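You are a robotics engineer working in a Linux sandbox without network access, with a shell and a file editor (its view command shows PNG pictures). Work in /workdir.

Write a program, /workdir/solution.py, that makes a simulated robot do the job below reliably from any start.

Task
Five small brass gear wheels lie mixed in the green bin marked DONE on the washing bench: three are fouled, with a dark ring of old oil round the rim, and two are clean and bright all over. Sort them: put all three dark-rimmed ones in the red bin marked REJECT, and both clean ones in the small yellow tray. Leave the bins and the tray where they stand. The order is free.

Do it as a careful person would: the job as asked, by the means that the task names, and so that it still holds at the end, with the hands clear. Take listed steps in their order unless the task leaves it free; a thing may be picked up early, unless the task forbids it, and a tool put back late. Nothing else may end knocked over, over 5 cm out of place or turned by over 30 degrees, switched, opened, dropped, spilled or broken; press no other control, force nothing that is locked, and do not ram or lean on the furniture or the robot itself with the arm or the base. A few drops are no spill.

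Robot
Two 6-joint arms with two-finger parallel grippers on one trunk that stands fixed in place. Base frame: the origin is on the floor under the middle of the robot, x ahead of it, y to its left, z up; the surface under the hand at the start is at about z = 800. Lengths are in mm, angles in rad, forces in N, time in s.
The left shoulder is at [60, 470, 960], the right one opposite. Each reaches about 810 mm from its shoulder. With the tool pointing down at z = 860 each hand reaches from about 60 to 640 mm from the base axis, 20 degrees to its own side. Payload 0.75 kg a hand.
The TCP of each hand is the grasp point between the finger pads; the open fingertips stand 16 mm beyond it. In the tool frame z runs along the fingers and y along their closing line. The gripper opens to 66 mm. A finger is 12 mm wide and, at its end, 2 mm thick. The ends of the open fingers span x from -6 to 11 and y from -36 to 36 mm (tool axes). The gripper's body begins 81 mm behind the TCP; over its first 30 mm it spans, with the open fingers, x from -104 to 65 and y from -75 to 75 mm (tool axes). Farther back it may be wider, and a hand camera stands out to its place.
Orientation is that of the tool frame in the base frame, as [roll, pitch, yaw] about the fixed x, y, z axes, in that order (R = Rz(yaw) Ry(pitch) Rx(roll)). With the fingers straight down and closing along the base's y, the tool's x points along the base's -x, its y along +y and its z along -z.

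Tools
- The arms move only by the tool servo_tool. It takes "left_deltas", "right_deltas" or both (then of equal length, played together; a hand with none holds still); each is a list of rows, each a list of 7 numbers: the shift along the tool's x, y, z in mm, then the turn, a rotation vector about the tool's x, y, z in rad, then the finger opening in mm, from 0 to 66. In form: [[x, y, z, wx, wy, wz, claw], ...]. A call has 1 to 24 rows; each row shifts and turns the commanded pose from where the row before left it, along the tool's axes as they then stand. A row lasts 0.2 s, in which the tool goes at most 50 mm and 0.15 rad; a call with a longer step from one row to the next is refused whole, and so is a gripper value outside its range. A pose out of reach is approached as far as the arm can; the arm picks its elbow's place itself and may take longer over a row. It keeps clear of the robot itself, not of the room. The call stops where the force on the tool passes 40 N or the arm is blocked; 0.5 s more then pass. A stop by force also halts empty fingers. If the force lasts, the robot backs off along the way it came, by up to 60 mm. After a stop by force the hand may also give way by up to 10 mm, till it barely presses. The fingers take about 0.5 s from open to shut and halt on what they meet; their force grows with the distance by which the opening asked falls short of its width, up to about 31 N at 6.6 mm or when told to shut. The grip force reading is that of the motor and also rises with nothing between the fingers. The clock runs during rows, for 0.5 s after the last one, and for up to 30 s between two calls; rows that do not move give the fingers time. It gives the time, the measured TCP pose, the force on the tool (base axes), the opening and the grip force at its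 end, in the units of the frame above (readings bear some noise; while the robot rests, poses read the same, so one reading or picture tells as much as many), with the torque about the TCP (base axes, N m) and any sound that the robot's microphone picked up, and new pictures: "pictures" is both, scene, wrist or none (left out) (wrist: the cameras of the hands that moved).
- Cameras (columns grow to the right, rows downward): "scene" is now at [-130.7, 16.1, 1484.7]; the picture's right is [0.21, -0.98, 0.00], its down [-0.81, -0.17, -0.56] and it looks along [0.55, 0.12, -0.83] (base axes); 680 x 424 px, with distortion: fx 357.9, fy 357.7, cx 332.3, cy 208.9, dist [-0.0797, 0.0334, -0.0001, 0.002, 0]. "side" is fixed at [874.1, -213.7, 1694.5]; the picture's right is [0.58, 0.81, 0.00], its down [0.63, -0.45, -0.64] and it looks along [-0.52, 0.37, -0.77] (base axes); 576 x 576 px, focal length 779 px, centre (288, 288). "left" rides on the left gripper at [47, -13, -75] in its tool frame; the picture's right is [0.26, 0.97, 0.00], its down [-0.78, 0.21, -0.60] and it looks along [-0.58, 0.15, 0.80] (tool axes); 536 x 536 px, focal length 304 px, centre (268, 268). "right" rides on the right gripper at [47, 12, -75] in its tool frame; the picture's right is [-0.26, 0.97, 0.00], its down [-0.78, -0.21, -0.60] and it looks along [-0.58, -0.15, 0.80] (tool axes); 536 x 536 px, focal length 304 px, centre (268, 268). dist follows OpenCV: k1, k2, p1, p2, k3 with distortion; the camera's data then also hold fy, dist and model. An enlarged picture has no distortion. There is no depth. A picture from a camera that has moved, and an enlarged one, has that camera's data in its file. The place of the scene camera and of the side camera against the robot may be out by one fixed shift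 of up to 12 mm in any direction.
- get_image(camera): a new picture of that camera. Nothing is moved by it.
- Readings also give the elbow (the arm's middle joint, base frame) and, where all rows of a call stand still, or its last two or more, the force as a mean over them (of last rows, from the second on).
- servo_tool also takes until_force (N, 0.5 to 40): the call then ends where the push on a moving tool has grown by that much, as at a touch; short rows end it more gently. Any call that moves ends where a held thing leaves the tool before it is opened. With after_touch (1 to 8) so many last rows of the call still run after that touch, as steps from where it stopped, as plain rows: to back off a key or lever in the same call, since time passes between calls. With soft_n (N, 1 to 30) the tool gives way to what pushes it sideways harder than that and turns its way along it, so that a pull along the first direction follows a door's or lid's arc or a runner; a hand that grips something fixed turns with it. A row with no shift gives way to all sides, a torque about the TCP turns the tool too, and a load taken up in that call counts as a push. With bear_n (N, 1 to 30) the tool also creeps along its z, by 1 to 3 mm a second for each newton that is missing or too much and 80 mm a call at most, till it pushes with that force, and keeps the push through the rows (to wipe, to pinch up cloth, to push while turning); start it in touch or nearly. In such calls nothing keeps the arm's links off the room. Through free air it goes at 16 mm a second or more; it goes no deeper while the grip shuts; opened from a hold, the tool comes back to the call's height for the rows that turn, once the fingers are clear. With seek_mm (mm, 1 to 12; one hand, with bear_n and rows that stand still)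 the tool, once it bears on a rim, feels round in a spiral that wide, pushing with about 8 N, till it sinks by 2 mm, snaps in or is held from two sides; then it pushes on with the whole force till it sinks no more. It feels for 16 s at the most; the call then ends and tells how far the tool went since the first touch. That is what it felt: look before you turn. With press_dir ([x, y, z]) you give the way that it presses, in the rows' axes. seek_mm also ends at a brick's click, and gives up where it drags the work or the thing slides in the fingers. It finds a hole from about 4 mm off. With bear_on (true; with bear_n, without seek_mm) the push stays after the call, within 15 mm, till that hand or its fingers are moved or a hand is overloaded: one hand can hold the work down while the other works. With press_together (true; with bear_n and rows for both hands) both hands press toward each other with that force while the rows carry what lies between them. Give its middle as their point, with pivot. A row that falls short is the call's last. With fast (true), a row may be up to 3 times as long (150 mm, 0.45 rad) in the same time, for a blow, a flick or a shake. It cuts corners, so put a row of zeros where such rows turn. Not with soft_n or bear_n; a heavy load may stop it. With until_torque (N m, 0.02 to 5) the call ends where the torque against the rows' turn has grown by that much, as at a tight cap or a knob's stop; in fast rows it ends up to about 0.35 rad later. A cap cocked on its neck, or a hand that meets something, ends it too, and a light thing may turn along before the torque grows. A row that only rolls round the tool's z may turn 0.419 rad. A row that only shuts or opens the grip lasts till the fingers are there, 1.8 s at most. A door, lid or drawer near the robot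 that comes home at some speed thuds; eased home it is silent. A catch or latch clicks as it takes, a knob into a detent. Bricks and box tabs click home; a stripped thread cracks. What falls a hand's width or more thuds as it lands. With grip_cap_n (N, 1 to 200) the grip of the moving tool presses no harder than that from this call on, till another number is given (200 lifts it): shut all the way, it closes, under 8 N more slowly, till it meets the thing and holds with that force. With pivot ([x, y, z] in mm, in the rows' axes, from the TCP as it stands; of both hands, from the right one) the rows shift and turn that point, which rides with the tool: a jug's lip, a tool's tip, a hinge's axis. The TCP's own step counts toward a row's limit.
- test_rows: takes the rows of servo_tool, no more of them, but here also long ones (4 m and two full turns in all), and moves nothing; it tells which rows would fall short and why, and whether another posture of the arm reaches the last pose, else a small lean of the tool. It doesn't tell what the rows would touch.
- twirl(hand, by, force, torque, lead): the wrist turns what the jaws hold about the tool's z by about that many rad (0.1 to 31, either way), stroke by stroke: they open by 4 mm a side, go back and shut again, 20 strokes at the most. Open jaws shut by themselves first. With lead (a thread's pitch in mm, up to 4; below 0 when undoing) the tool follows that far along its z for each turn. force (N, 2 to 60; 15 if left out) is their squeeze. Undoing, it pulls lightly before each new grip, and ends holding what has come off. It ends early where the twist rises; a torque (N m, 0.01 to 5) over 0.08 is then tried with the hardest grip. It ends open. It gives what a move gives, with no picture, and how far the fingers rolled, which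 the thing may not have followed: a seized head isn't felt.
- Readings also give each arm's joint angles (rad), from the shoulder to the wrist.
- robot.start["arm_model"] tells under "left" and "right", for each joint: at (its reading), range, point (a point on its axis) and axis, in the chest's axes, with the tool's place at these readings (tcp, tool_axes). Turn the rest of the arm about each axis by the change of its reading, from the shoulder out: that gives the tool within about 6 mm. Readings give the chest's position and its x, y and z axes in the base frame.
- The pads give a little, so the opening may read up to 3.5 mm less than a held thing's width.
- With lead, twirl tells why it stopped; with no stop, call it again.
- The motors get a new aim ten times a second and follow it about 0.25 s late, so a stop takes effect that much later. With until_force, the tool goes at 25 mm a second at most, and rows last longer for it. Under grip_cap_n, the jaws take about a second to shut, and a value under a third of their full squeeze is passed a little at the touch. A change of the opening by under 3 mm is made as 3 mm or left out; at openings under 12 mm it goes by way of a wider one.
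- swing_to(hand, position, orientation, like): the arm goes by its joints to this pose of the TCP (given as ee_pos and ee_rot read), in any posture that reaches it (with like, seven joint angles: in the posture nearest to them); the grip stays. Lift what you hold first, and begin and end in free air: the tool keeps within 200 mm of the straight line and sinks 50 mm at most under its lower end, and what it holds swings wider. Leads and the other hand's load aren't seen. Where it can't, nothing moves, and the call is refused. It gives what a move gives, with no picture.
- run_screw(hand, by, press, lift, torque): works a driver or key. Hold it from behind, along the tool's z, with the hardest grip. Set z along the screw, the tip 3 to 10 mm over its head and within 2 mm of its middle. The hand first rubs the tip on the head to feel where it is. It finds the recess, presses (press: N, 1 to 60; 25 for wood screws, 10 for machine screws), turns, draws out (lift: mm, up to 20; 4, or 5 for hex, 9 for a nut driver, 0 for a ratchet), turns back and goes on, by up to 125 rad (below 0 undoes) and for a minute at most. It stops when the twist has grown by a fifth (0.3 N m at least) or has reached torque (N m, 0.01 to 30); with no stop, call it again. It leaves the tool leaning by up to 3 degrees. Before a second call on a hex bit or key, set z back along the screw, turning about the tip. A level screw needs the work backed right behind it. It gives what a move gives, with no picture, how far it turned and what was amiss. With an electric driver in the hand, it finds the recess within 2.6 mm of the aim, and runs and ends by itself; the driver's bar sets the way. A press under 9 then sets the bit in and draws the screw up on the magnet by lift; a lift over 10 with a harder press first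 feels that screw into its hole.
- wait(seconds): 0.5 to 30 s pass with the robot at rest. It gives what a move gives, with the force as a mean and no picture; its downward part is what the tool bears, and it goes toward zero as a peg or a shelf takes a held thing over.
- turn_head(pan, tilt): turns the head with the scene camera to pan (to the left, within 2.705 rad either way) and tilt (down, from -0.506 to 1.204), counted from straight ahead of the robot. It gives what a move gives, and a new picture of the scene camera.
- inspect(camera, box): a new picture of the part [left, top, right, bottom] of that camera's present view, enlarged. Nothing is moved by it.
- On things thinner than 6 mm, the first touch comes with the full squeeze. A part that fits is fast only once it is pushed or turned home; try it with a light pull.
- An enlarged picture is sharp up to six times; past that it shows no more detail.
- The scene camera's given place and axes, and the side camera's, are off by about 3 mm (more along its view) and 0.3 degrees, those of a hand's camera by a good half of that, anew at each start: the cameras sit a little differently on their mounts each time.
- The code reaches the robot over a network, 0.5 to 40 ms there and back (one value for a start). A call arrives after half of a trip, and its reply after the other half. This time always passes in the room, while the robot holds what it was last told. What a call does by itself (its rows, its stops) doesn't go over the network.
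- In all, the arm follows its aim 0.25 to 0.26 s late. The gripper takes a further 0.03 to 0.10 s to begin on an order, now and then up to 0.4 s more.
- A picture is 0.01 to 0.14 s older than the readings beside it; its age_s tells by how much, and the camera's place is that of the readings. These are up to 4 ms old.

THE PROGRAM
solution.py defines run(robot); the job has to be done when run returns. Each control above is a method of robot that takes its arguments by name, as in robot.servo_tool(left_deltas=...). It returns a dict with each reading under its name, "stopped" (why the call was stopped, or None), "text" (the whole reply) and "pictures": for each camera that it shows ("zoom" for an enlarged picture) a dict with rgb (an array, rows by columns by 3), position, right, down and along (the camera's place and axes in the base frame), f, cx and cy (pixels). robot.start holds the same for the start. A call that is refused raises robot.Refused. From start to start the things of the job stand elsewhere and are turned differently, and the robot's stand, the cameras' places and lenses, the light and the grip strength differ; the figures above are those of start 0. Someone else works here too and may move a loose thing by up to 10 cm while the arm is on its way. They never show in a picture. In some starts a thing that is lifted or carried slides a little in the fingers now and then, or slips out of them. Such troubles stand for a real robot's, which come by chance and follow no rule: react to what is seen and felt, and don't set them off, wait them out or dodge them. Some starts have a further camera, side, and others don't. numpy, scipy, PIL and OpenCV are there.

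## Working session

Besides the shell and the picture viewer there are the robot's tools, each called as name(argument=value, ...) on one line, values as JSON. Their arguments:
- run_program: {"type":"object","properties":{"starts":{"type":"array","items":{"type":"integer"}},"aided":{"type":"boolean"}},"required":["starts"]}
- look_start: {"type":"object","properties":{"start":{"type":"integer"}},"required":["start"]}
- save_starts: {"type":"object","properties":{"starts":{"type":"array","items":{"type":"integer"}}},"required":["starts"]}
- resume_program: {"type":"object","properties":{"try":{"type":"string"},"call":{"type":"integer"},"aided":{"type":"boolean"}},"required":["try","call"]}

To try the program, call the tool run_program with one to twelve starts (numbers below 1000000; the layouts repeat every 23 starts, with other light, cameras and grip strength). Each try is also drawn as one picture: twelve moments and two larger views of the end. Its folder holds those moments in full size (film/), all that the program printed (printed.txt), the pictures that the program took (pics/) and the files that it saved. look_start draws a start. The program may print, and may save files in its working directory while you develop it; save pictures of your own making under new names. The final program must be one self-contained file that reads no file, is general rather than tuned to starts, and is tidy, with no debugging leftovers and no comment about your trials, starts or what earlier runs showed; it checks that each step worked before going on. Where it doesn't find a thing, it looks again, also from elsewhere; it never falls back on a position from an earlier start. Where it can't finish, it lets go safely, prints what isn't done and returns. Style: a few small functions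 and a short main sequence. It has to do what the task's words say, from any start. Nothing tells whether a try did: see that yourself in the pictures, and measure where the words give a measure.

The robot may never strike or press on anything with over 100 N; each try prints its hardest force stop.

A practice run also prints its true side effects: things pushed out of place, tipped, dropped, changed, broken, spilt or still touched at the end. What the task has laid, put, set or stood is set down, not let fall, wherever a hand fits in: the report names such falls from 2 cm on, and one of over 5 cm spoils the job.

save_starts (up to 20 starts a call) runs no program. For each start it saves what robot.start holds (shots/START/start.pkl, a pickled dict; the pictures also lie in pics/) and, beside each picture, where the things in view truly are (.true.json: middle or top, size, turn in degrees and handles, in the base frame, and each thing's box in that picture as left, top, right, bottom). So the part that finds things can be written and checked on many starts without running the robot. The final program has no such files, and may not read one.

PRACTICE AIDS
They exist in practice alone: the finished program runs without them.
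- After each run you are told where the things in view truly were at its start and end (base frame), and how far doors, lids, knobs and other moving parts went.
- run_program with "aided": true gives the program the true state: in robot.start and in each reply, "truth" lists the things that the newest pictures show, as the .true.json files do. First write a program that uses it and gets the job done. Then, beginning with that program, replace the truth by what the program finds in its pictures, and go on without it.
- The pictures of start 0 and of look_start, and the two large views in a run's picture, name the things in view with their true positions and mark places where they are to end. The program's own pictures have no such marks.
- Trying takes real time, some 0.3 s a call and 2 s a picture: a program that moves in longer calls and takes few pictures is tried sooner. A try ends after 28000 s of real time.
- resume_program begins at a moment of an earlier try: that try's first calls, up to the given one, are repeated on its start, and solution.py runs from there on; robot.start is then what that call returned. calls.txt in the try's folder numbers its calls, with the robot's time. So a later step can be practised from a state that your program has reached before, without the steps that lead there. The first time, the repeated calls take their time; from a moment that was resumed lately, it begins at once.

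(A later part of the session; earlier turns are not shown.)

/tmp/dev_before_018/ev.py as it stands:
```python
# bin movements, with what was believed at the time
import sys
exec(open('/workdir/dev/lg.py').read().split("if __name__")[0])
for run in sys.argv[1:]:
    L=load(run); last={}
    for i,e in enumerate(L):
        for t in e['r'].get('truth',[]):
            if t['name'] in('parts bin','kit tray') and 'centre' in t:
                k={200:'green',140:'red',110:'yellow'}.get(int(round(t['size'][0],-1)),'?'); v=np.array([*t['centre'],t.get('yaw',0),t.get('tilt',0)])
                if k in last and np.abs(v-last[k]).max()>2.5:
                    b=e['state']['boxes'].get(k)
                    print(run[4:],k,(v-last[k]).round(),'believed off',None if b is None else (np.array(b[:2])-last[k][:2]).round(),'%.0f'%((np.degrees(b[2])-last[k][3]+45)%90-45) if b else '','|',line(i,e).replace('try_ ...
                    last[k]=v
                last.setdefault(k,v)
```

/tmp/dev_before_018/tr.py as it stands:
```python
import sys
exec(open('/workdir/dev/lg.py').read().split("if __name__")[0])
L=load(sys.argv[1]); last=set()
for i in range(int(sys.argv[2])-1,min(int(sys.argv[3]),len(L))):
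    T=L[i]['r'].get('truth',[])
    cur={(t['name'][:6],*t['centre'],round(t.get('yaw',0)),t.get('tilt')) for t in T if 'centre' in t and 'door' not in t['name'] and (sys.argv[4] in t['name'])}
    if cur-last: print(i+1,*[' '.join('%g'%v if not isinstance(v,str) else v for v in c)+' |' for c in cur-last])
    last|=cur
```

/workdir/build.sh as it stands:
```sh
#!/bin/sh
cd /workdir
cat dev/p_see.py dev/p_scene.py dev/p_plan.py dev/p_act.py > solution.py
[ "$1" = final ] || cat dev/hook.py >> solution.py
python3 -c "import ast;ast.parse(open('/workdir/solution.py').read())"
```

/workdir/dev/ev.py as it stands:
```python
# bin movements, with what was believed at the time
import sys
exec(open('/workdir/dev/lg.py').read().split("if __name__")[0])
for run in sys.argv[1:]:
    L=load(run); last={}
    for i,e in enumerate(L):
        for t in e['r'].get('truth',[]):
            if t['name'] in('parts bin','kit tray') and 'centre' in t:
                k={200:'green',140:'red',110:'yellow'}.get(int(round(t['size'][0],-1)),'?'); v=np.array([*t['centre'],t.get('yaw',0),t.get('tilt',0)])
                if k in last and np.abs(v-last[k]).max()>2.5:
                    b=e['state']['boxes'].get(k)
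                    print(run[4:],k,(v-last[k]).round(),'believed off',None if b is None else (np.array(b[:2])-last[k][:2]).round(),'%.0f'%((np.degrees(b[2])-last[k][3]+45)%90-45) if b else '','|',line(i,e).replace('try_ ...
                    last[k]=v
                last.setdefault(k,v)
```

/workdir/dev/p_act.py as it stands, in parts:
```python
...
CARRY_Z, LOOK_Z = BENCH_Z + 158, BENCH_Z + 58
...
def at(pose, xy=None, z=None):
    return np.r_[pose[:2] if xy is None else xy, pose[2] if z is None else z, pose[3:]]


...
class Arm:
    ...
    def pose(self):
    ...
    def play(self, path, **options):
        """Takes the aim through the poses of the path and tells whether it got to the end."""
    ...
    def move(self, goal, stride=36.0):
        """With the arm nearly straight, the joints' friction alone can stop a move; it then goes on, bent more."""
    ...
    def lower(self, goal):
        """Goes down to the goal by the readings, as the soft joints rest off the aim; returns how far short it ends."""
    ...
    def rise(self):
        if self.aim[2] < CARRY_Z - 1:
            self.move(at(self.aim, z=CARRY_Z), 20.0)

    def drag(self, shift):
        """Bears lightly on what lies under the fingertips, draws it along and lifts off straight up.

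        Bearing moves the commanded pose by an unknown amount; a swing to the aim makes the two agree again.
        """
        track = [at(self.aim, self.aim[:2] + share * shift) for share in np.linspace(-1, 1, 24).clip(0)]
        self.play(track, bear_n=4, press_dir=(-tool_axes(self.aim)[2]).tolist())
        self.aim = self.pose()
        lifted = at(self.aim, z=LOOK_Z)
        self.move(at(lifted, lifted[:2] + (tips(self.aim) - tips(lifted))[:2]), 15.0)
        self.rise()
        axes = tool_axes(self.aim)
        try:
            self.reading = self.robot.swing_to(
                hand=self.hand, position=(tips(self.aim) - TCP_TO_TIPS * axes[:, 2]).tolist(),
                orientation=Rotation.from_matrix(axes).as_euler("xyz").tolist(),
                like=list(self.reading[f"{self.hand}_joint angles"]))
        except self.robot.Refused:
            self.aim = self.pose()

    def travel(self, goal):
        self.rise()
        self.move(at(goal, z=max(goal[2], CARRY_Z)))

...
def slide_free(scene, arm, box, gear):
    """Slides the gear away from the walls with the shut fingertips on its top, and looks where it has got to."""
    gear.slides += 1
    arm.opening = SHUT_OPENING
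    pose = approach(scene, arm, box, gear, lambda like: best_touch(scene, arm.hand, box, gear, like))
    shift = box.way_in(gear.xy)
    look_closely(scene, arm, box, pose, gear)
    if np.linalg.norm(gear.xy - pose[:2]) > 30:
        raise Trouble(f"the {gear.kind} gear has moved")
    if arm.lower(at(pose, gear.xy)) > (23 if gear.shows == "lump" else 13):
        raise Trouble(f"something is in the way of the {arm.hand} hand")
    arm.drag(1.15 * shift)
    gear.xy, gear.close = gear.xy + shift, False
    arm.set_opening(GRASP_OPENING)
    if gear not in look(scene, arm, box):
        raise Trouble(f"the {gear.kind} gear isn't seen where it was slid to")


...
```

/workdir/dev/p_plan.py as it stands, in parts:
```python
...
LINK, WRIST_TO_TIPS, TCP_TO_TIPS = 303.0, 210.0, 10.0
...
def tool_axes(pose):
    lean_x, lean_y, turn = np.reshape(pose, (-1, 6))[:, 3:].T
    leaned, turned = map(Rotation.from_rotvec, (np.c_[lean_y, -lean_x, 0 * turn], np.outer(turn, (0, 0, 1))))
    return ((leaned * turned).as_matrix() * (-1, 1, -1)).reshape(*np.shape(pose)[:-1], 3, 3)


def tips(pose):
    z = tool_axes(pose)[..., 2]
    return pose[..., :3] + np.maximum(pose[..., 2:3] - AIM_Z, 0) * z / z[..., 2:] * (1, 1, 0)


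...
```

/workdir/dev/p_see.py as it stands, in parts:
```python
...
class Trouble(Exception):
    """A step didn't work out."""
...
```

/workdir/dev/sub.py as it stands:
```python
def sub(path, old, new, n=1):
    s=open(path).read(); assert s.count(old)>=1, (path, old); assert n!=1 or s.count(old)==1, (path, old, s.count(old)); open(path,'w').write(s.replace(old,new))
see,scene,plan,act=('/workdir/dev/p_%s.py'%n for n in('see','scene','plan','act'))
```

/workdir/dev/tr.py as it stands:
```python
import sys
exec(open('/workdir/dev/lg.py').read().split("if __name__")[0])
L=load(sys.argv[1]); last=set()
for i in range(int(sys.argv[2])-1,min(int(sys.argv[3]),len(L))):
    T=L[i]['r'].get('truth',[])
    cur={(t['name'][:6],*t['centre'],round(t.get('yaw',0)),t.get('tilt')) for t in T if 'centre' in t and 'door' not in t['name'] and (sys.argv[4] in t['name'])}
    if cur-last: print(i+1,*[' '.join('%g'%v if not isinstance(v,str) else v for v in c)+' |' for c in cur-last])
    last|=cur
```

run_program(starts=[3,0,11,19,22], aided=true)

```text
start 3: the program ran to its end; ended at 656 s after 388 calls; force stops 1, the hardest at 40 N; side effects: none; picture: runs/029_start3/film.png
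truly, at the start (base frame, mm): oily pinion middle [505.0, 141.0, 812.0], turned 90.0 degrees; inspection reject bin top [506.0, 451.0, 804.0], turned 75.0 degrees; oily pinion middle [455.0, 171.0, 812.0], turned 90.0 degrees; oily pinion middle [555.0, 111.0, 812.0], turned 90.0 degrees; brass pinion middle [455.0, 111.0, 812.0], turned 90.0 degrees; first kit tray top [446.0, -131.0, 803.0], turned 155.0 degrees; brass pinion middle [555.0, 171.0, 812.0], turned 90.0 degrees; kit tray middle [446.0, -131.0, 820.0], turned 154.0 degrees; parts bin middle [505.0, 141.0, 845.0], turned -90.0 degrees; parts bin middle [506.0, 451.0, 835.0], turned 75.0 degrees
truly, at the end (base frame, mm): oily pinion middle [491.0, 441.0, 812.0], turned 133.0 degrees; inspection reject bin top [505.0, 452.0, 804.0], turned 75.0 degrees; oily pinion middle [448.0, 453.0, 812.0], turned -37.0 degrees; oily pinion middle [501.0, 476.0, 812.0], turned -138.0 degrees; brass pinion middle [456.0, -112.0, 811.0], turned 36.0 degrees; first kit tray top [446.0, -131.0, 803.0], turned 155.0 degrees; brass pinion middle [442.0, -146.0, 821.0], turned -115.0 degrees; parts bin middle [505.0, 452.0, 835.0], turned 75.0 degrees
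truly, parts that move: wash button slides from 0 (shut) to 4 (open) mm: -0 at the start, -0 to -0 on the way, -0 at the end; wash time dial turns from 0 (shut) to 60 (open) degrees: 0 at the start, 0 to 0 on the way, 0 at the end; washing bench first drawer slides from 0 (shut) to 331 (open) mm: 0 at the start, 0 to 0 on the way, 0 at the end; ultrasonic cleaner power switch turns from 0 (shut) to 90 (open) degrees: 0 at the start, 0 to 0 on the way, 0 at the end; cleaner lid turns from 0 (shut) to 100 (open) degrees: -0 at the start, -0 to -0 on the way, -0 at the end; drying cabinet door turns from 0 (shut) to 110 (open) degrees: 0 at the start, 0 to 0 on the way, 0 at the end; drying heat dial turns from 0 (shut) to 120 (open) degrees: 0 at the start, 0 to 0 on the way, 0 at the end; drying cabinet power switch turns from 0 (shut) to 90 (open) degrees: 0 at the start, 0 to 0 on the way, 0 at the end
   SET fouled gaps [26. 18.] [ 77. 107.]
   SET clean gaps [14. 98.] [75. -0.]
   SETUP DONE 64 (array([505., 141.]), -90.0)
71 left fouled [498. 139.] -> red 
95 left fouled [451. 179.] -> red 
   STOP call 103 stopped in row 1 (left hand): the force on the tool passed its limit at 40 N (the readings are from after the stop); the commanded pose is now the mea
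Trouble: the left hand missed the gear.
110 left fouled [446. 173.] -> red 
129 left clean [489.  77.] -> green [396. -12.]
   STOP call 139 stopped in row 9 (left hand): the held thing left the tool; the commanded pose is now the measured one
Trouble: the gear slipped out of the left hand.
145 left clean [469. 104.] -> green [397. -12.]
168 right clean [400. -12.] -> yellow 
196 left clean [547. 173.] -> green [422. -12.]
   STOP call 208 stopped in row 4 (left hand): the held thing left the tool; the commanded pose is now the measured one
Trouble: the gear slipped out of the left hand.
214 left clean [551. 193.] -> green [397. -12.]
Trouble: the left hand missed the gear.
230 left clean [553. 205.] -> green [396. -12.]
   slide left 230 teeth
   slid to [553. 204.]
242 left clean [553. 204.] -> green [396. -12.]
Trouble: the clean gear isn't seen where it was set down.
308 right clean [386. -27.] -> yellow 
332 left fouled [588.  90.] -> red 
   slide left 333 ring
   slid to [555. 125.]
347 left fouled [555. 125.] -> red 
Done: 3 of 3 fouled gears are in the red box.
Done: 2 of 2 clean gears are in the yellow box.

start 0: the program ran to its end; ended at 532 s after 301 calls; force stops 0; side effects: none; picture: runs/029_start0/film.png
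truly, at the start (base frame, mm): oily pinion middle [455.0, 131.0, 812.0], turned 90.0 degrees; inspection reject bin top [452.0, 396.0, 804.0], turned 132.0 degrees; oily pinion middle [405.0, 161.0, 812.0], turned 90.0 degrees; oily pinion middle [505.0, 101.0, 812.0], turned 90.0 degrees; brass pinion middle [405.0, 101.0, 812.0], turned 90.0 degrees; first kit tray top [411.0, -170.0, 803.0], turned -11.0 degrees; brass pinion middle [505.0, 161.0, 812.0], turned 90.0 degrees; kit tray middle [411.0, -170.0, 820.0], turned -13.0 degrees; parts bin middle [455.0, 131.0, 845.0], turned -90.0 degrees; parts bin middle [452.0, 396.0, 835.0], turned 132.0 degrees; ultrasonic cleaner power switch middle [686.0, 80.0, 957.0], turned to 0.0 degrees (shut 0.0, open 90.0); wash button middle [692.0, 195.0, 962.0], slid to -0.0 (shut 0.0, open 4.0)
truly, at the end (base frame, mm): oily pinion middle [474.0, 432.0, 812.0], turned 139.0 degrees; inspection reject bin top [451.0, 396.0, 804.0], turned 132.0 degrees; oily pinion middle [441.0, 388.0, 812.0], turned 97.0 degrees; oily pinion middle [414.0, 362.0, 812.0], turned 39.0 degrees; brass pinion middle [418.0, -146.0, 811.0], turned 69.0 degrees; first kit tray top [411.0, -170.0, 803.0], turned -11.0 degrees; brass pinion middle [407.0, -186.0, 811.0], turned 66.0 degrees; parts bin middle [451.0, 396.0, 835.0], turned 132.0 degrees; drying heat dial middle [636.0, -555.0, 1025.0], turned to 0.0 degrees (shut 0.0, open 120.0); drying cabinet power switch middle [636.0, -665.0, 1025.0], turned to 0.0 degrees (shut 0.0, open 90.0); sponge middle [430.0, -880.0, 816.0]
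truly, parts that move: ultrasonic cleaner power switch turns from 0 (shut) to 90 (open) degrees: 0 at the start, 0 to 0 on the way, 0 at the end; wash button slides from 0 (shut) to 4 (open) mm: -0 at the start, -0 to -0 on the way, -0 at the end; drying heat dial turns from 0 (shut) to 120 (open) degrees: 0 at the start, 0 to 0 on the way, 0 at the end; drying cabinet power switch turns from 0 (shut) to 90 (open) degrees: 0 at the start, 0 to 0 on the way, 0 at the end; wash time dial turns from 0 (shut) to 60 (open) degrees: 0 at the start, 0 to 0 on the way, 0 at the end; washing bench first drawer slides from 0 (shut) to 331 (open) mm: 0 at the start, 0 to 0 on the way, 0 at the end; cleaner lid turns from 0 (shut) to 100 (open) degrees: -0 at the start, -0 to -0 on the way, -0 at the end; drying cabinet door turns from 0 (shut) to 110 (open) degrees: 0 at the start, 0 to 0 on the way, 0 at the end
   SET clean gaps [-0. -0.] [  78. -107.]
   SET fouled gaps [18. 12.] [ 78. 107.]
   SETUP DONE 70 (array([455., 130.]), -90.0)
84 left fouled [403. 149.] -> red 
106 left fouled [438. 115.] -> red 
131 left clean [505. 156.] -> green [353. -60.]
   STOP call 141 stopped in row 6 (left hand): the held thing left the tool; the commanded pose is now the measured one
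Trouble: the gear slipped out of the left hand.
147 left clean [486. 147.] -> green [375. -48.]
168 right clean [378. -49.] -> yellow 
193 right clean [345.  46.] -> yellow 
   slide left 194 teeth
   slid to [380.  97.]
208 right clean [380.  97.] -> yellow 
231 left fouled [551.  60.] -> red 
   slide left 232 ring
   slid to [510.  94.]
247 left fouled [510.  94.] -> red 
   STOP call 259 stopped in row 8 (left hand): the held thing left the tool; the commanded pose is now the measured one
Trouble: the gear slipped out of the left hand.
265 left fouled [478. 133.] -> red 
Done: 3 of 3 fouled gears are in the red box.
Done: 2 of 2 clean gears are in the yellow box.

start 11: the program ran to its end; ended at 499 s after 272 calls; force stops 0; side effects: none; picture: runs/029_start11/film.png
truly, at the start (base frame, mm): oily pinion middle [405.0, 91.0, 812.0], turned 90.0 degrees; inspection reject bin top [434.0, 398.0, 804.0], turned -7.0 degrees; oily pinion middle [355.0, 121.0, 812.0], turned 90.0 degrees; oily pinion middle [455.0, 61.0, 812.0], turned 90.0 degrees; brass pinion middle [355.0, 61.0, 812.0], turned 90.0 degrees; first kit tray top [466.0, -147.0, 803.0], turned -162.0 degrees; brass pinion middle [455.0, 121.0, 812.0], turned 90.0 degrees; parts bin middle [405.0, 91.0, 845.0], turned -90.0 degrees; kit tray middle [466.0, -147.0, 820.0], turned -163.0 degrees; drying cabinet door middle [578.0, -311.0, 1000.0], turned to 0.0 degrees (shut 0.0, open 110.0); wash button middle [642.0, 195.0, 962.0], slid to -0.0 (shut 0.0, open 4.0); ultrasonic cleaner power switch middle [636.0, 80.0, 957.0], turned to 0.0 degrees (shut 0.0, open 90.0); parts bin middle [434.0, 398.0, 835.0], turned -7.0 degrees; wash time dial middle [636.0,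 140.0, 882.0], turned to 0.0 degrees (shut 0.0, open 60.0)
truly, at the end (base frame, mm): oily pinion middle [423.0, 356.0, 812.0], turned -9.0 degrees; inspection reject bin top [435.0, 398.0, 804.0], turned -7.0 degrees; oily pinion middle [461.0, 402.0, 812.0], turned 48.0 degrees; oily pinion middle [419.0, 431.0, 812.0], turned 48.0 degrees; brass pinion middle [495.0, -148.0, 811.0], turned 20.0 degrees; first kit tray top [466.0, -147.0, 803.0], turned -162.0 degrees; brass pinion middle [458.0, -151.0, 811.0], turned 168.0 degrees; drying heat dial middle [586.0, -555.0, 1025.0], turned to 0.0 degrees (shut 0.0, open 120.0); drying cabinet power switch middle [586.0, -665.0, 1025.0], turned to 0.0 degrees (shut 0.0, open 90.0); parts bin middle [435.0, 398.0, 835.0], turned -7.0 degrees; sponge middle [380.0, -880.0, 816.0]; side panel middle [455.0, 890.0, 815.0], turned -90.0 degrees
truly, parts that move: drying cabinet door turns from 0 (shut) to 110 (open) degrees: 0 at the start, 0 to 0 on the way, 0 at the end; wash button slides from 0 (shut) to 4 (open) mm: -0 at the start, -0 to -0 on the way, -0 at the end; ultrasonic cleaner power switch turns from 0 (shut) to 90 (open) degrees: 0 at the start, 0 to 0 on the way, 0 at the end; wash time dial turns from 0 (shut) to 60 (open) degrees: 0 at the start, 0 to 0 on the way, 0 at the end; drying heat dial turns from 0 (shut) to 120 (open) degrees: 0 at the start, 0 to 0 on the way, 0 at the end; drying cabinet power switch turns from 0 (shut) to 90 (open) degrees: 0 at the start, 0 to 0 on the way, 0 at the end; washing bench first drawer slides from 0 (shut) to 331 (open) mm: 0 at the start, 0 to 0 on the way, 0 at the end; cleaner lid turns from 0 (shut) to 100 (open) degrees: -0 at the start, -0 to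 -0 on the way, -0 at the end
   SET clean gaps [ 4. -0.] [  75. -105.]
   SET fouled gaps [4. 2.] [ -75. -104.]
   SETUP DONE 62 (array([405.,  91.]), -90.0)
76 left fouled [415. 105.] -> red 
98 left fouled [463.  66.] -> red 
122 left clean [456. 120.] -> green [326. -84.]
146 right clean [334. -85.] -> yellow 
170 right clean [325.  40.] -> yellow 
   slide left 172 teeth
   slid to [317.  49.]
187 left clean [317.  49.] -> green [365.  60.]
   slide left 187 teeth
   slid to [340.  58.]
201 right clean [340.  58.] -> yellow 
226 left fouled [306. 172.] -> red 
   slide left 228 ring
   slid to [345. 145.]
239 left fouled [345. 145.] -> red 
Trouble: the fouled gear isn't seen where it was set down.
Done: 3 of 3 fouled gears are in the red box.
Done: 2 of 2 clean gears are in the yellow box.

start 19: the program ran to its end; ended at 507 s after 308 calls; force stops 2, the hardest at 55 N; side effects: none; picture: runs/029_start19/film.png
truly, at the start (base frame, mm): oily pinion middle [405.0, -201.0, 812.0], turned 90.0 degrees; inspection reject bin top [396.0, 15.0, 804.0], turned 99.0 degrees; oily pinion middle [355.0, -171.0, 812.0], turned 90.0 degrees; oily pinion middle [455.0, -231.0, 812.0], turned 90.0 degrees; brass pinion middle [355.0, -231.0, 812.0], turned 90.0 degrees; first kit tray top [472.0, -487.0, 803.0], turned -166.0 degrees; brass pinion middle [455.0, -171.0, 812.0], turned 90.0 degrees; parts bin middle [396.0, 15.0, 835.0], turned 99.0 degrees; drying cabinet door middle [578.0, -311.0, 1000.0], turned to 0.0 degrees (shut 0.0, open 110.0); parts bin middle [405.0, -201.0, 845.0], turned -90.0 degrees; kit tray middle [472.0, -487.0, 820.0], turned -167.0 degrees; ultrasonic cleaner power switch middle [636.0, 80.0,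 957.0], turned to 0.0 degrees (shut 0.0, open 90.0); wash time dial middle [636.0, 140.0, 882.0], turned to 0.0 degrees (shut 0.0, open 60.0); wash button middle [642.0, 195.0, 962.0], slid to -0.0 (shut 0.0, open 4.0); washing bench first drawer middle [448.0, 120.0, 676.0], slid to 0.0 (shut 0.0, open 331.0); drying cabinet power switch middle [586.0, -665.0, 1025.0], turned to 0.0 degrees (shut 0.0, open 90.0)
truly, at the end (base frame, mm): oily pinion middle [341.0, 3.0, 812.0], turned 107.0 degrees; inspection reject bin top [395.0, 14.0, 804.0], turned 99.0 degrees; oily pinion middle [448.0, 9.0, 822.0], turned -40.0 degrees; oily pinion middle [389.0, 16.0, 812.0], turned 161.0 degrees; brass pinion middle [489.0, -501.0, 811.0], turned 148.0 degrees; first kit tray top [472.0, -487.0, 803.0], turned -166.0 degrees; brass pinion middle [453.0, -484.0, 811.0], turned -125.0 degrees; drying heat dial middle [586.0, -555.0, 1025.0], turned to 0.0 degrees (shut 0.0, open 120.0); kit tray middle [472.0, -487.0, 820.0], turned -167.0 degrees; drying cabinet power switch middle [586.0, -665.0, 1025.0], turned to 0.0 degrees (shut 0.0, open 90.0); sponge middle [380.0, -880.0, 816.0]; side panel middle [455.0, 890.0, 815.0], turned -90.0 degrees
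truly, parts that move: drying cabinet door turns from 0 (shut) to 110 (open) degrees: 0 at the start, 0 to 0 on the way, 0 at the end; ultrasonic cleaner power switch turns from 0 (shut) to 90 (open) degrees: 0 at the start, 0 to 0 on the way, 0 at the end; wash time dial turns from 0 (shut) to 60 (open) degrees: 0 at the start, 0 to 0 on the way, 0 at the end; wash button slides from 0 (shut) to 4 (open) mm: -0 at the start, -0 to -0 on the way, -0 at the end; washing bench first drawer slides from 0 (shut) to 331 (open) mm: 0 at the start, 0 to 0 on the way, 0 at the end; drying cabinet power switch turns from 0 (shut) to 90 (open) degrees: 0 at the start, 0 to 0 on the way, 0 at the end; drying heat dial turns from 0 (shut) to 120 (open) degrees: 0 at the start, 0 to 0 on the way, 0 at the end; washing bench second drawer slides from 0 (shut) to 331 (open) mm: 0 at the start, 0 to 0 on the way, 0 at the end
   SET clean gaps [  2. 106.] [76.  3.]
   SET fouled gaps [ 2. -0.] [ -77. -108.]
   SETUP DONE 67 (array([ 405., -201.]), -90.0)
74 right fouled [ 415. -207.] -> red 
96 right fouled [ 456. -235.] -> red 
121 right clean [ 410. -263.] -> yellow 
   STOP call 132 stopped in row 6 (right hand): the held thing left the tool; the commanded pose is now the measured one
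Trouble: the gear slipped out of the right hand.
138 right clean [ 453. -188.] -> yellow 
160 right clean [ 401. -291.] -> yellow 
179 right fouled [ 294. -139.] -> red 
   slide right 179 ring
   slid to [ 323. -192.]
193 right fouled [ 323. -192.] -> red 
   STOP call 203 stopped in row 8 (right hand): the held thing left the tool; the commanded pose is now the measured one
Trouble: the gear slipped out of the right hand.
245 right fouled [ 320. -296.] -> red 
   slide right 245 lump
   STOP call 251 stopped in row 4 (right hand): the force on the tool passed its limit at 40 N (the readings are from after the stop); the commanded pose is now the me
Trouble: the right hand was stopped.
257 right fouled [ 321. -301.] -> red 
   slide right 257 lump
   STOP call 264 stopped in row 1 (right hand): the force on the tool passed its limit at 55 N (the readings are from after the stop); the commanded pose is now the me
Trouble: the right hand was stopped.
270 right fouled [ 314. -300.] -> red 
Done: 3 of 3 fouled gears are in the red box.
Done: 2 of 2 clean gears are in the yellow box.

start 22: the program ran to its end; ended at 575 s after 333 calls; force stops 0; side effects: none; picture: runs/029_start22/film.png
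truly, at the start (base frame, mm): oily pinion middle [455.0, 129.0, 812.0], turned 90.0 degrees; inspection reject bin top [400.0, 361.0, 804.0], turned -87.0 degrees; oily pinion middle [405.0, 159.0, 812.0], turned 90.0 degrees; oily pinion middle [505.0, 99.0, 812.0], turned 90.0 degrees; brass pinion middle [405.0, 99.0, 812.0], turned 90.0 degrees; first kit tray top [557.0, -57.0, 803.0], turned 113.0 degrees; brass pinion middle [505.0, 159.0, 812.0], turned 90.0 degrees; parts bin middle [455.0, 129.0, 845.0], turned -90.0 degrees; parts bin middle [400.0, 361.0, 835.0], turned -87.0 degrees; kit tray middle [557.0, -57.0, 820.0], turned 112.0 degrees; wash button middle [692.0, 195.0, 962.0], slid to -0.0 (shut 0.0, open 4.0); ultrasonic cleaner power switch middle [686.0, 80.0, 957.0], turned to 0.0 degrees (shut 0.0, open 90.0); drying cabinet door middle [628.0, -311.0, 1000.0], turned to 0.0 degrees (shut 0.0, open 110.0)
truly, at the end (base frame, mm): oily pinion middle [389.0, 368.0, 812.0], turned 96.0 degrees; inspection reject bin top [399.0, 361.0, 804.0], turned -87.0 degrees; oily pinion middle [344.0, 358.0, 812.0], turned -4.0 degrees; oily pinion middle [458.0, 368.0, 812.0], turned 152.0 degrees; brass pinion middle [535.0, -56.0, 811.0], turned -87.0 degrees; first kit tray top [557.0, -57.0, 803.0], turned 113.0 degrees; brass pinion middle [574.0, -70.0, 811.0], turned 71.0 degrees; parts bin middle [399.0, 361.0, 835.0], turned -87.0 degrees; drying heat dial middle [636.0, -555.0, 1025.0], turned to 0.0 degrees (shut 0.0, open 120.0); drying cabinet power switch middle [636.0, -665.0, 1025.0], turned to 0.0 degrees (shut 0.0, open 90.0); sponge middle [430.0, -880.0, 816.0]
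truly, parts that move: wash button slides from 0 (shut) to 4 (open) mm: -0 at the start, -0 to -0 on the way, -0 at the end; ultrasonic cleaner power switch turns from 0 (shut) to 90 (open) degrees: 0 at the start, 0 to 0 on the way, 0 at the end; drying cabinet door turns from 0 (shut) to 110 (open) degrees: 0 at the start, 0 to 0 on the way, 0 at the end; drying heat dial turns from 0 (shut) to 120 (open) degrees: 0 at the start, 0 to 0 on the way, 0 at the end; drying cabinet power switch turns from 0 (shut) to 90 (open) degrees: 0 at the start, 0 to 0 on the way, 0 at the end; wash time dial turns from 0 (shut) to 60 (open) degrees: 0 at the start, 0 to 0 on the way, 0 at the end; washing bench first drawer slides from 0 (shut) to 331 (open) mm: 0 at the start, 0 to 0 on the way, 0 at the end; cleaner lid turns from 0 (shut) to 100 (open) degrees: -0 at the start, -0 to -0 on the way, -0 at the end
   SET fouled gaps [  4. 102.] [-74.  -8.]
   SET clean gaps [0. 2.] [-78. 107.]
   SETUP DONE 60 (array([455., 129.]), -90.0)
82 left fouled [467. 126.] -> red 
   STOP call 94 stopped in row 7 (left hand): the held thing left the tool; the commanded pose is now the measured one
Trouble: the gear slipped out of the left hand.
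100 left fouled [442. 151.] -> red 
122 left fouled [505. 111.] -> red 
146 left fouled [450. 217.] -> red 
168 left clean [408. 107.] -> green [393. -72.]
190 right clean [395. -72.] -> yellow 
215 left clean [565. 222.] -> green [381. -72.]
   slide left 217 teeth
   slid to [533. 192.]
233 left clean [533. 192.] -> green [381. -72.]
   slide left 233 teeth
   slid to [516. 189.]
248 left clean [516. 189.] -> green [381. -72.]
272 right clean [381. -72.] -> yellow 
   STOP call 284 stopped in row 7 (right hand): the held thing left the tool; the commanded pose is now the measured one
Trouble: the gear slipped out of the right hand.
305 right clean [357. -85.] -> yellow 
Done: 3 of 3 fouled gears are in the red box.
Done: 2 of 2 clean gears are in the yellow box.
```

```bash
cd /workdir; python3 dev/ev.py 029_start3 029_start0 029_start11 029_start19 029_start22 | cut -c1-135; F='inspect\|turn_head\|stopped in\|get_image\|swing\|set_opening\|rise\|travel'; python3 dev/lg.py 029_start19 245 280 | grep -v "$F" | cut -c1-140; python3 dev/tr.py 029_start19 200 285 oily | cut -c1-90 | tail -16;  python3 dev/lg.py 029_start3 230 242 | grep -v "$F" | cut -c1-140; python3 dev/tr.py 029_start3 208 250 brass | cut -c1-90; python3 dev/lg.py 029_start11 172 187 | grep -v "$F" | cut -c1-140; python3 dev/tr.py 029_start11 170 200 brass | cut -c1-90
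```

```text
start19 green [-2. -3.  0.  1.  0.] believed off [ 3. -5.] 0 | 131 r pick_up/set_opening n3 aim[ 408. -287.  811.] [ -1.  -6. -90.] s41
start19 green [-3. -8.  0.  0.  0.] believed off [ 5. -2.] -1 | 132 r hover/travel/rise n9 aim[ 408. -287.  958.] [ -1.  -6. -90.] s466
248 r slide_free/slide_free/look_closely n7 aim[ 322. -300.  854.] [ -8. -19. -88.] s393 err[ 7. 11.  6.] F[2. 3. 7.] 8 w5.7
250 r slide_free/slide_free/lower n1 aim[ 317. -299.  854.] [ -8. -19. -88.] s391 err[7. 8. 3.] F[5. 4. 4.] 7 w5.7
251 r slide_free/slide_free/lower n4 aim[ 317. -297.  822.] [ -8. -19. -88.] s377 err[13.  9. 24.] F[ 1. -1.  0.] 1 w5.7 STOP
260 r slide_free/slide_free/look_closely n7 aim[ 321. -301.  854.] [  7. -18. -91.] s349 err[-4. 12.  6.] F[2. 2. 7.] 8 w5.7
262 r slide_free/slide_free/lower n1 aim[ 314. -301.  854.] [  7. -18. -91.] s344 err[-2.  9.  2.] F[5. 4. 3.] 7 w5.7
263 r slide_free/slide_free/lower n4 aim[ 313. -299.  822.] [  7. -18. -91.] s334 err[11. 12. 23.] F[ 2.  6. 35.] 36 w4.7
264 r slide_free/slide_free/lower n1 aim[ 301. -307.  810.] [  7. -18. -91.] s318 err[23. 19. 36.] F[-8. -8.  0.] 11 w5.7 STOP
273 r pick_up/look_closely n7 aim[ 314. -300.  854.] [ -7. -21.  86.] s392 err[ 7. 14.  4.] F[2. 1. 6.] 6 w50.4
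275 r pick_up/lower n1 aim[ 314. -295.  854.] [ -7. -21.  86.] s395 err[ 5. 10.  1.] F[-6. -8.  2.] 10 w50.4
276 r pick_up/lower n4 aim[ 316. -292.  811.] [ -7. -21.  86.] s381 err[3. 3. 4.] F[2. 2. 9.] 9 w50.4
277 r pick_up/lower n1 aim[ 313. -297.  813.] [ -7. -21.  86.] s376 err[5. 8. 2.] F[11. 14.  8.] 20 w50.4
278 r pick_up/lower n1 aim[ 311. -301.  815.] [ -7. -21.  86.] s372 err[ 5.  7. -0.] F[13. 16.  4.] 21 w50.2
200 oily p 389 16 812 161 0 | oily p 341 3 812 107 0 | oily p 326 -190 812 89 0 |
203 oily p 316 -291 822 -155 90 |
251 oily p 319 -289 822 -156 90 |
252 oily p 309 -295 822 -155 90 |
263 oily p 315 -292 821 -160 89 |
264 oily p 314 -293 822 -158 90 |
265 oily p 314 -292 821 -157 90 |
278 oily p 314 -293 822 -157 90 |
280 oily p 314 -294 821 -157 90 |
281 oily p 329 -250 952 -159 89 |
282 oily p 404 -3 965 -54 89 |
283 oily p 404 -2 964 -54 89 |
285 oily p 434 18 866 -50 94 |
233 l slide_free/slide_free/look_closely n7 aim[553. 205. 854.] [18. 12. 92.] s532 err[-8. -9. 11.] F[ 2. -2.  5.] 6 w5.9
235 l slide_free/slide_free/lower n4 aim[549. 204. 822.] [18. 12. 92.] s528 err[ 3. -3. 10.] F[ 4. -3.  5.] 7 w5.9
236 l slide_free/slide_free/lower n1 aim[549. 205. 818.] [18. 12. 92.] s527 err[ 3. -3. 10.] F[ 3. -3.  6.] 7 w5.9
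237 l slide_free/slide_free/drag n24 aim[549. 179. 818.] [18. 12. 92.] s543 err[ 4.  3. -9.] F[-17.  14.   6.] 23 w5.9
238 l slide_free/slide_free/drag n5 aim[564. 189. 858.] [18. 11. 93.] s548 err[-15.  -4. -27.] F[-2.  2. -8.] 8 w5.9
208 brass  559 191 812 88 0 | brass  456 -112 811 36 0 |
223 brass  562 204 812 64 0 |
237 brass  568 185 821 -23 90 |
247 brass  569 185 822 -22 90 |
249 brass  564 192 822 -15 90 |
250 brass  562 194 821 -16 90 |
176 l slide_free/slide_free/look_closely n7 aim[306.  31. 854.] [-23. -14. -94.] s517 err[13.  9. -0.] F[ 4. -3.  5.] 7 w5.8
178 l slide_free/slide_free/lower n1 aim[299.  33. 854.] [-23. -14. -94.] s510 err[ 11.  10. -11.] F[ 11. -10.   1.] 15 w5.8
179 l slide_free/slide_free/lower n4 aim[297.  29. 823.] [-23. -14. -94.] s506 err[ 2.  2. -1.] F[2. 0. 7.] 7 w5.8
180 l slide_free/slide_free/lower n1 aim[299.  33. 830.] [-23. -14. -94.] s505 err[-0. -1. -9.] F[  8. -13.   1.] 16 w5.8
181 l slide_free/slide_free/lower n1 aim[301.  36. 837.] [-23. -14. -94.] s506 err[  1.   4. -16.] F[ 10. -13.  -4.] 17 w5.8
182 l slide_free/slide_free/drag n24 aim[342.  65. 837.] [-23. -14. -94.] s513 err[ -8.  -4. -31.] F[-19.   9.   8.] 22 w4.8
183 l slide_free/slide_free/drag n5 aim[320.  53. 858.] [-24. -14. -94.] s513 err[ 18.  22. -27.] F[-4.  2. -8.] 9 w5.8
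170 brass  298 15 812 92 0 | brass  458 -151 811 168 0 |
180 brass  298 16 812 92 2 |
181 brass  300 21 812 96 0 |
182 brass  310 24 812 93 0 |
194 brass  310 23 812 93 0 |
195 brass  310 24 813 93 5 |
196 brass  334 38 816 93 15 |
197 brass  335 42 812 103 0 |
```

```bash
cd /workdir; python3 - <<'EOF'
exec(open('/workdir/dev/sub.py').read())
s=open(act).read()
a=s.index('    def drag(self, shift):'); b=s.index('    def travel(self, goal):')
s=s[:a]+'''    def drag(self, shift, highest):
        """Bears lightly on what is under the fingertips, draws it along unless it is too high, and lifts off."""
        track = [at(self.aim, self.aim[:2] + share * shift) for share in np.linspace(0.05, 1, 20)]
        if self.play([self.aim] * 20, bear_n=6) and self.pose()[2] < highest:
            self.play(track, bear_n=6, press_dir=(-tool_axes(self.aim)[2]).tolist())
        self.aim = self.pose()
        lifted = at(self.aim, z=LOOK_Z + 5)
        self.move(at(lifted, lifted[:2] + (tips(self.aim) - tips(lifted))[:2]), 15.0)
        self.rise()
        self.regain_aim()

    def regain_aim(self):
        """Bearing moves the commanded pose by an unknown amount; a swing to the aim makes the two agree again."""
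        axes = tool_axes(self.aim)
        with suppress(self.robot.Refused):
            self.reading = self.robot.swing_to(
                hand=self.hand, position=(tips(self.aim) - TCP_TO_TIPS * axes[:, 2]).tolist(),
                orientation=Rotation.from_matrix(axes).as_euler("xyz").tolist(),
                like=list(self.reading[f"{self.hand}_joint angles"]))

'''+s[b:]
open(act,'w').write(s)
sub(act,'''    if arm.lower(at(pose, gear.xy)) > (23 if gear.shows == "lump" else 13):
        raise Trouble(f"something is in the way of the {arm.hand} hand")
    arm.drag(1.15 * shift)
    gear.xy, gear.close = gear.xy + shift, False
''','''    arm.lower(at(pose, gear.xy, pose[2] + 20))
    start = arm.pose()
    arm.drag(1.15 * shift, pose[2] + 11)
    gear.xy, gear.close = gear.xy + shift, False
''')
EOF
grep -n "def slide_free" -A 18 dev/p_act.py
```

```text
326:def slide_free(scene, arm, box, gear):
327-    """Slides the gear away from the walls with the shut fingertips on its top, and looks where it has got to."""
328-    gear.slides += 1
329-    arm.opening = SHUT_OPENING
330-    pose = approach(scene, arm, box, gear, lambda like: best_touch(scene, arm.hand, box, gear, like))
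331-    shift = box.way_in(gear.xy)
332-    look_closely(scene, arm, box, pose, gear)
333-    if np.linalg.norm(gear.xy - pose[:2]) > 30:
334-        raise Trouble(f"the {gear.kind} gear has moved")
335-    arm.lower(at(pose, gear.xy, pose[2] + 20))
336-    start = arm.pose()
337-    arm.drag(1.15 * shift, pose[2] + 11)
338-    gear.xy, gear.close = gear.xy + shift, False
339-    arm.set_opening(GRASP_OPENING)
340-    if gear not in look(scene, arm, box):
341-        raise Trouble(f"the {gear.kind} gear isn't seen where it was slid to")
342-
343-
344-def pick_up(scene, arm, gear):
```

```bash
cd /workdir; python3 - <<'EOF'
exec(open('/workdir/dev/sub.py').read())
sub(act,'''    start = arm.pose()
    arm.drag(1.15 * shift, pose[2] + 11)
    gear.xy, gear.close = gear.xy + shift, False
''','''    gear.xy, gear.close = gear.xy + arm.drag(1.15 * shift, pose[2] + 11), False
''')
sub(act,'''        """Bears lightly on what is under the fingertips, draws it along unless it is too high, and lifts off."""
        track = [at(self.aim, self.aim[:2] + share * shift) for share in np.linspace(0.05, 1, 20)]
''','''        """Bears lightly on what is under the fingertips, draws it along unless it is too high, and lifts off.

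        Returns how far the fingertips went along.
        """
        start = self.pose()[:2]
        track = [at(self.aim, self.aim[:2] + share * shift) for share in np.linspace(0.05, 1, 20)]
''')
sub(act,'''        self.aim = self.pose()
        lifted = at(self.aim, z=LOOK_Z + 5)
        self.move(at(lifted, lifted[:2] + (tips(self.aim) - tips(lifted))[:2]), 15.0)
        self.rise()
        self.regain_aim()
''','''        self.aim = end = self.pose()
        lifted = at(end, z=LOOK_Z + 5)
        self.move(at(lifted, end[:2] + (tips(end) - tips(lifted))[:2]), 15.0)
        self.rise()
        self.regain_aim()
        return end[:2] - start
''')
EOF
./build.sh; awk 'length>120' dev/p_*.py; cat dev/corner.py >> solution.py
```

```text
(no output)
```

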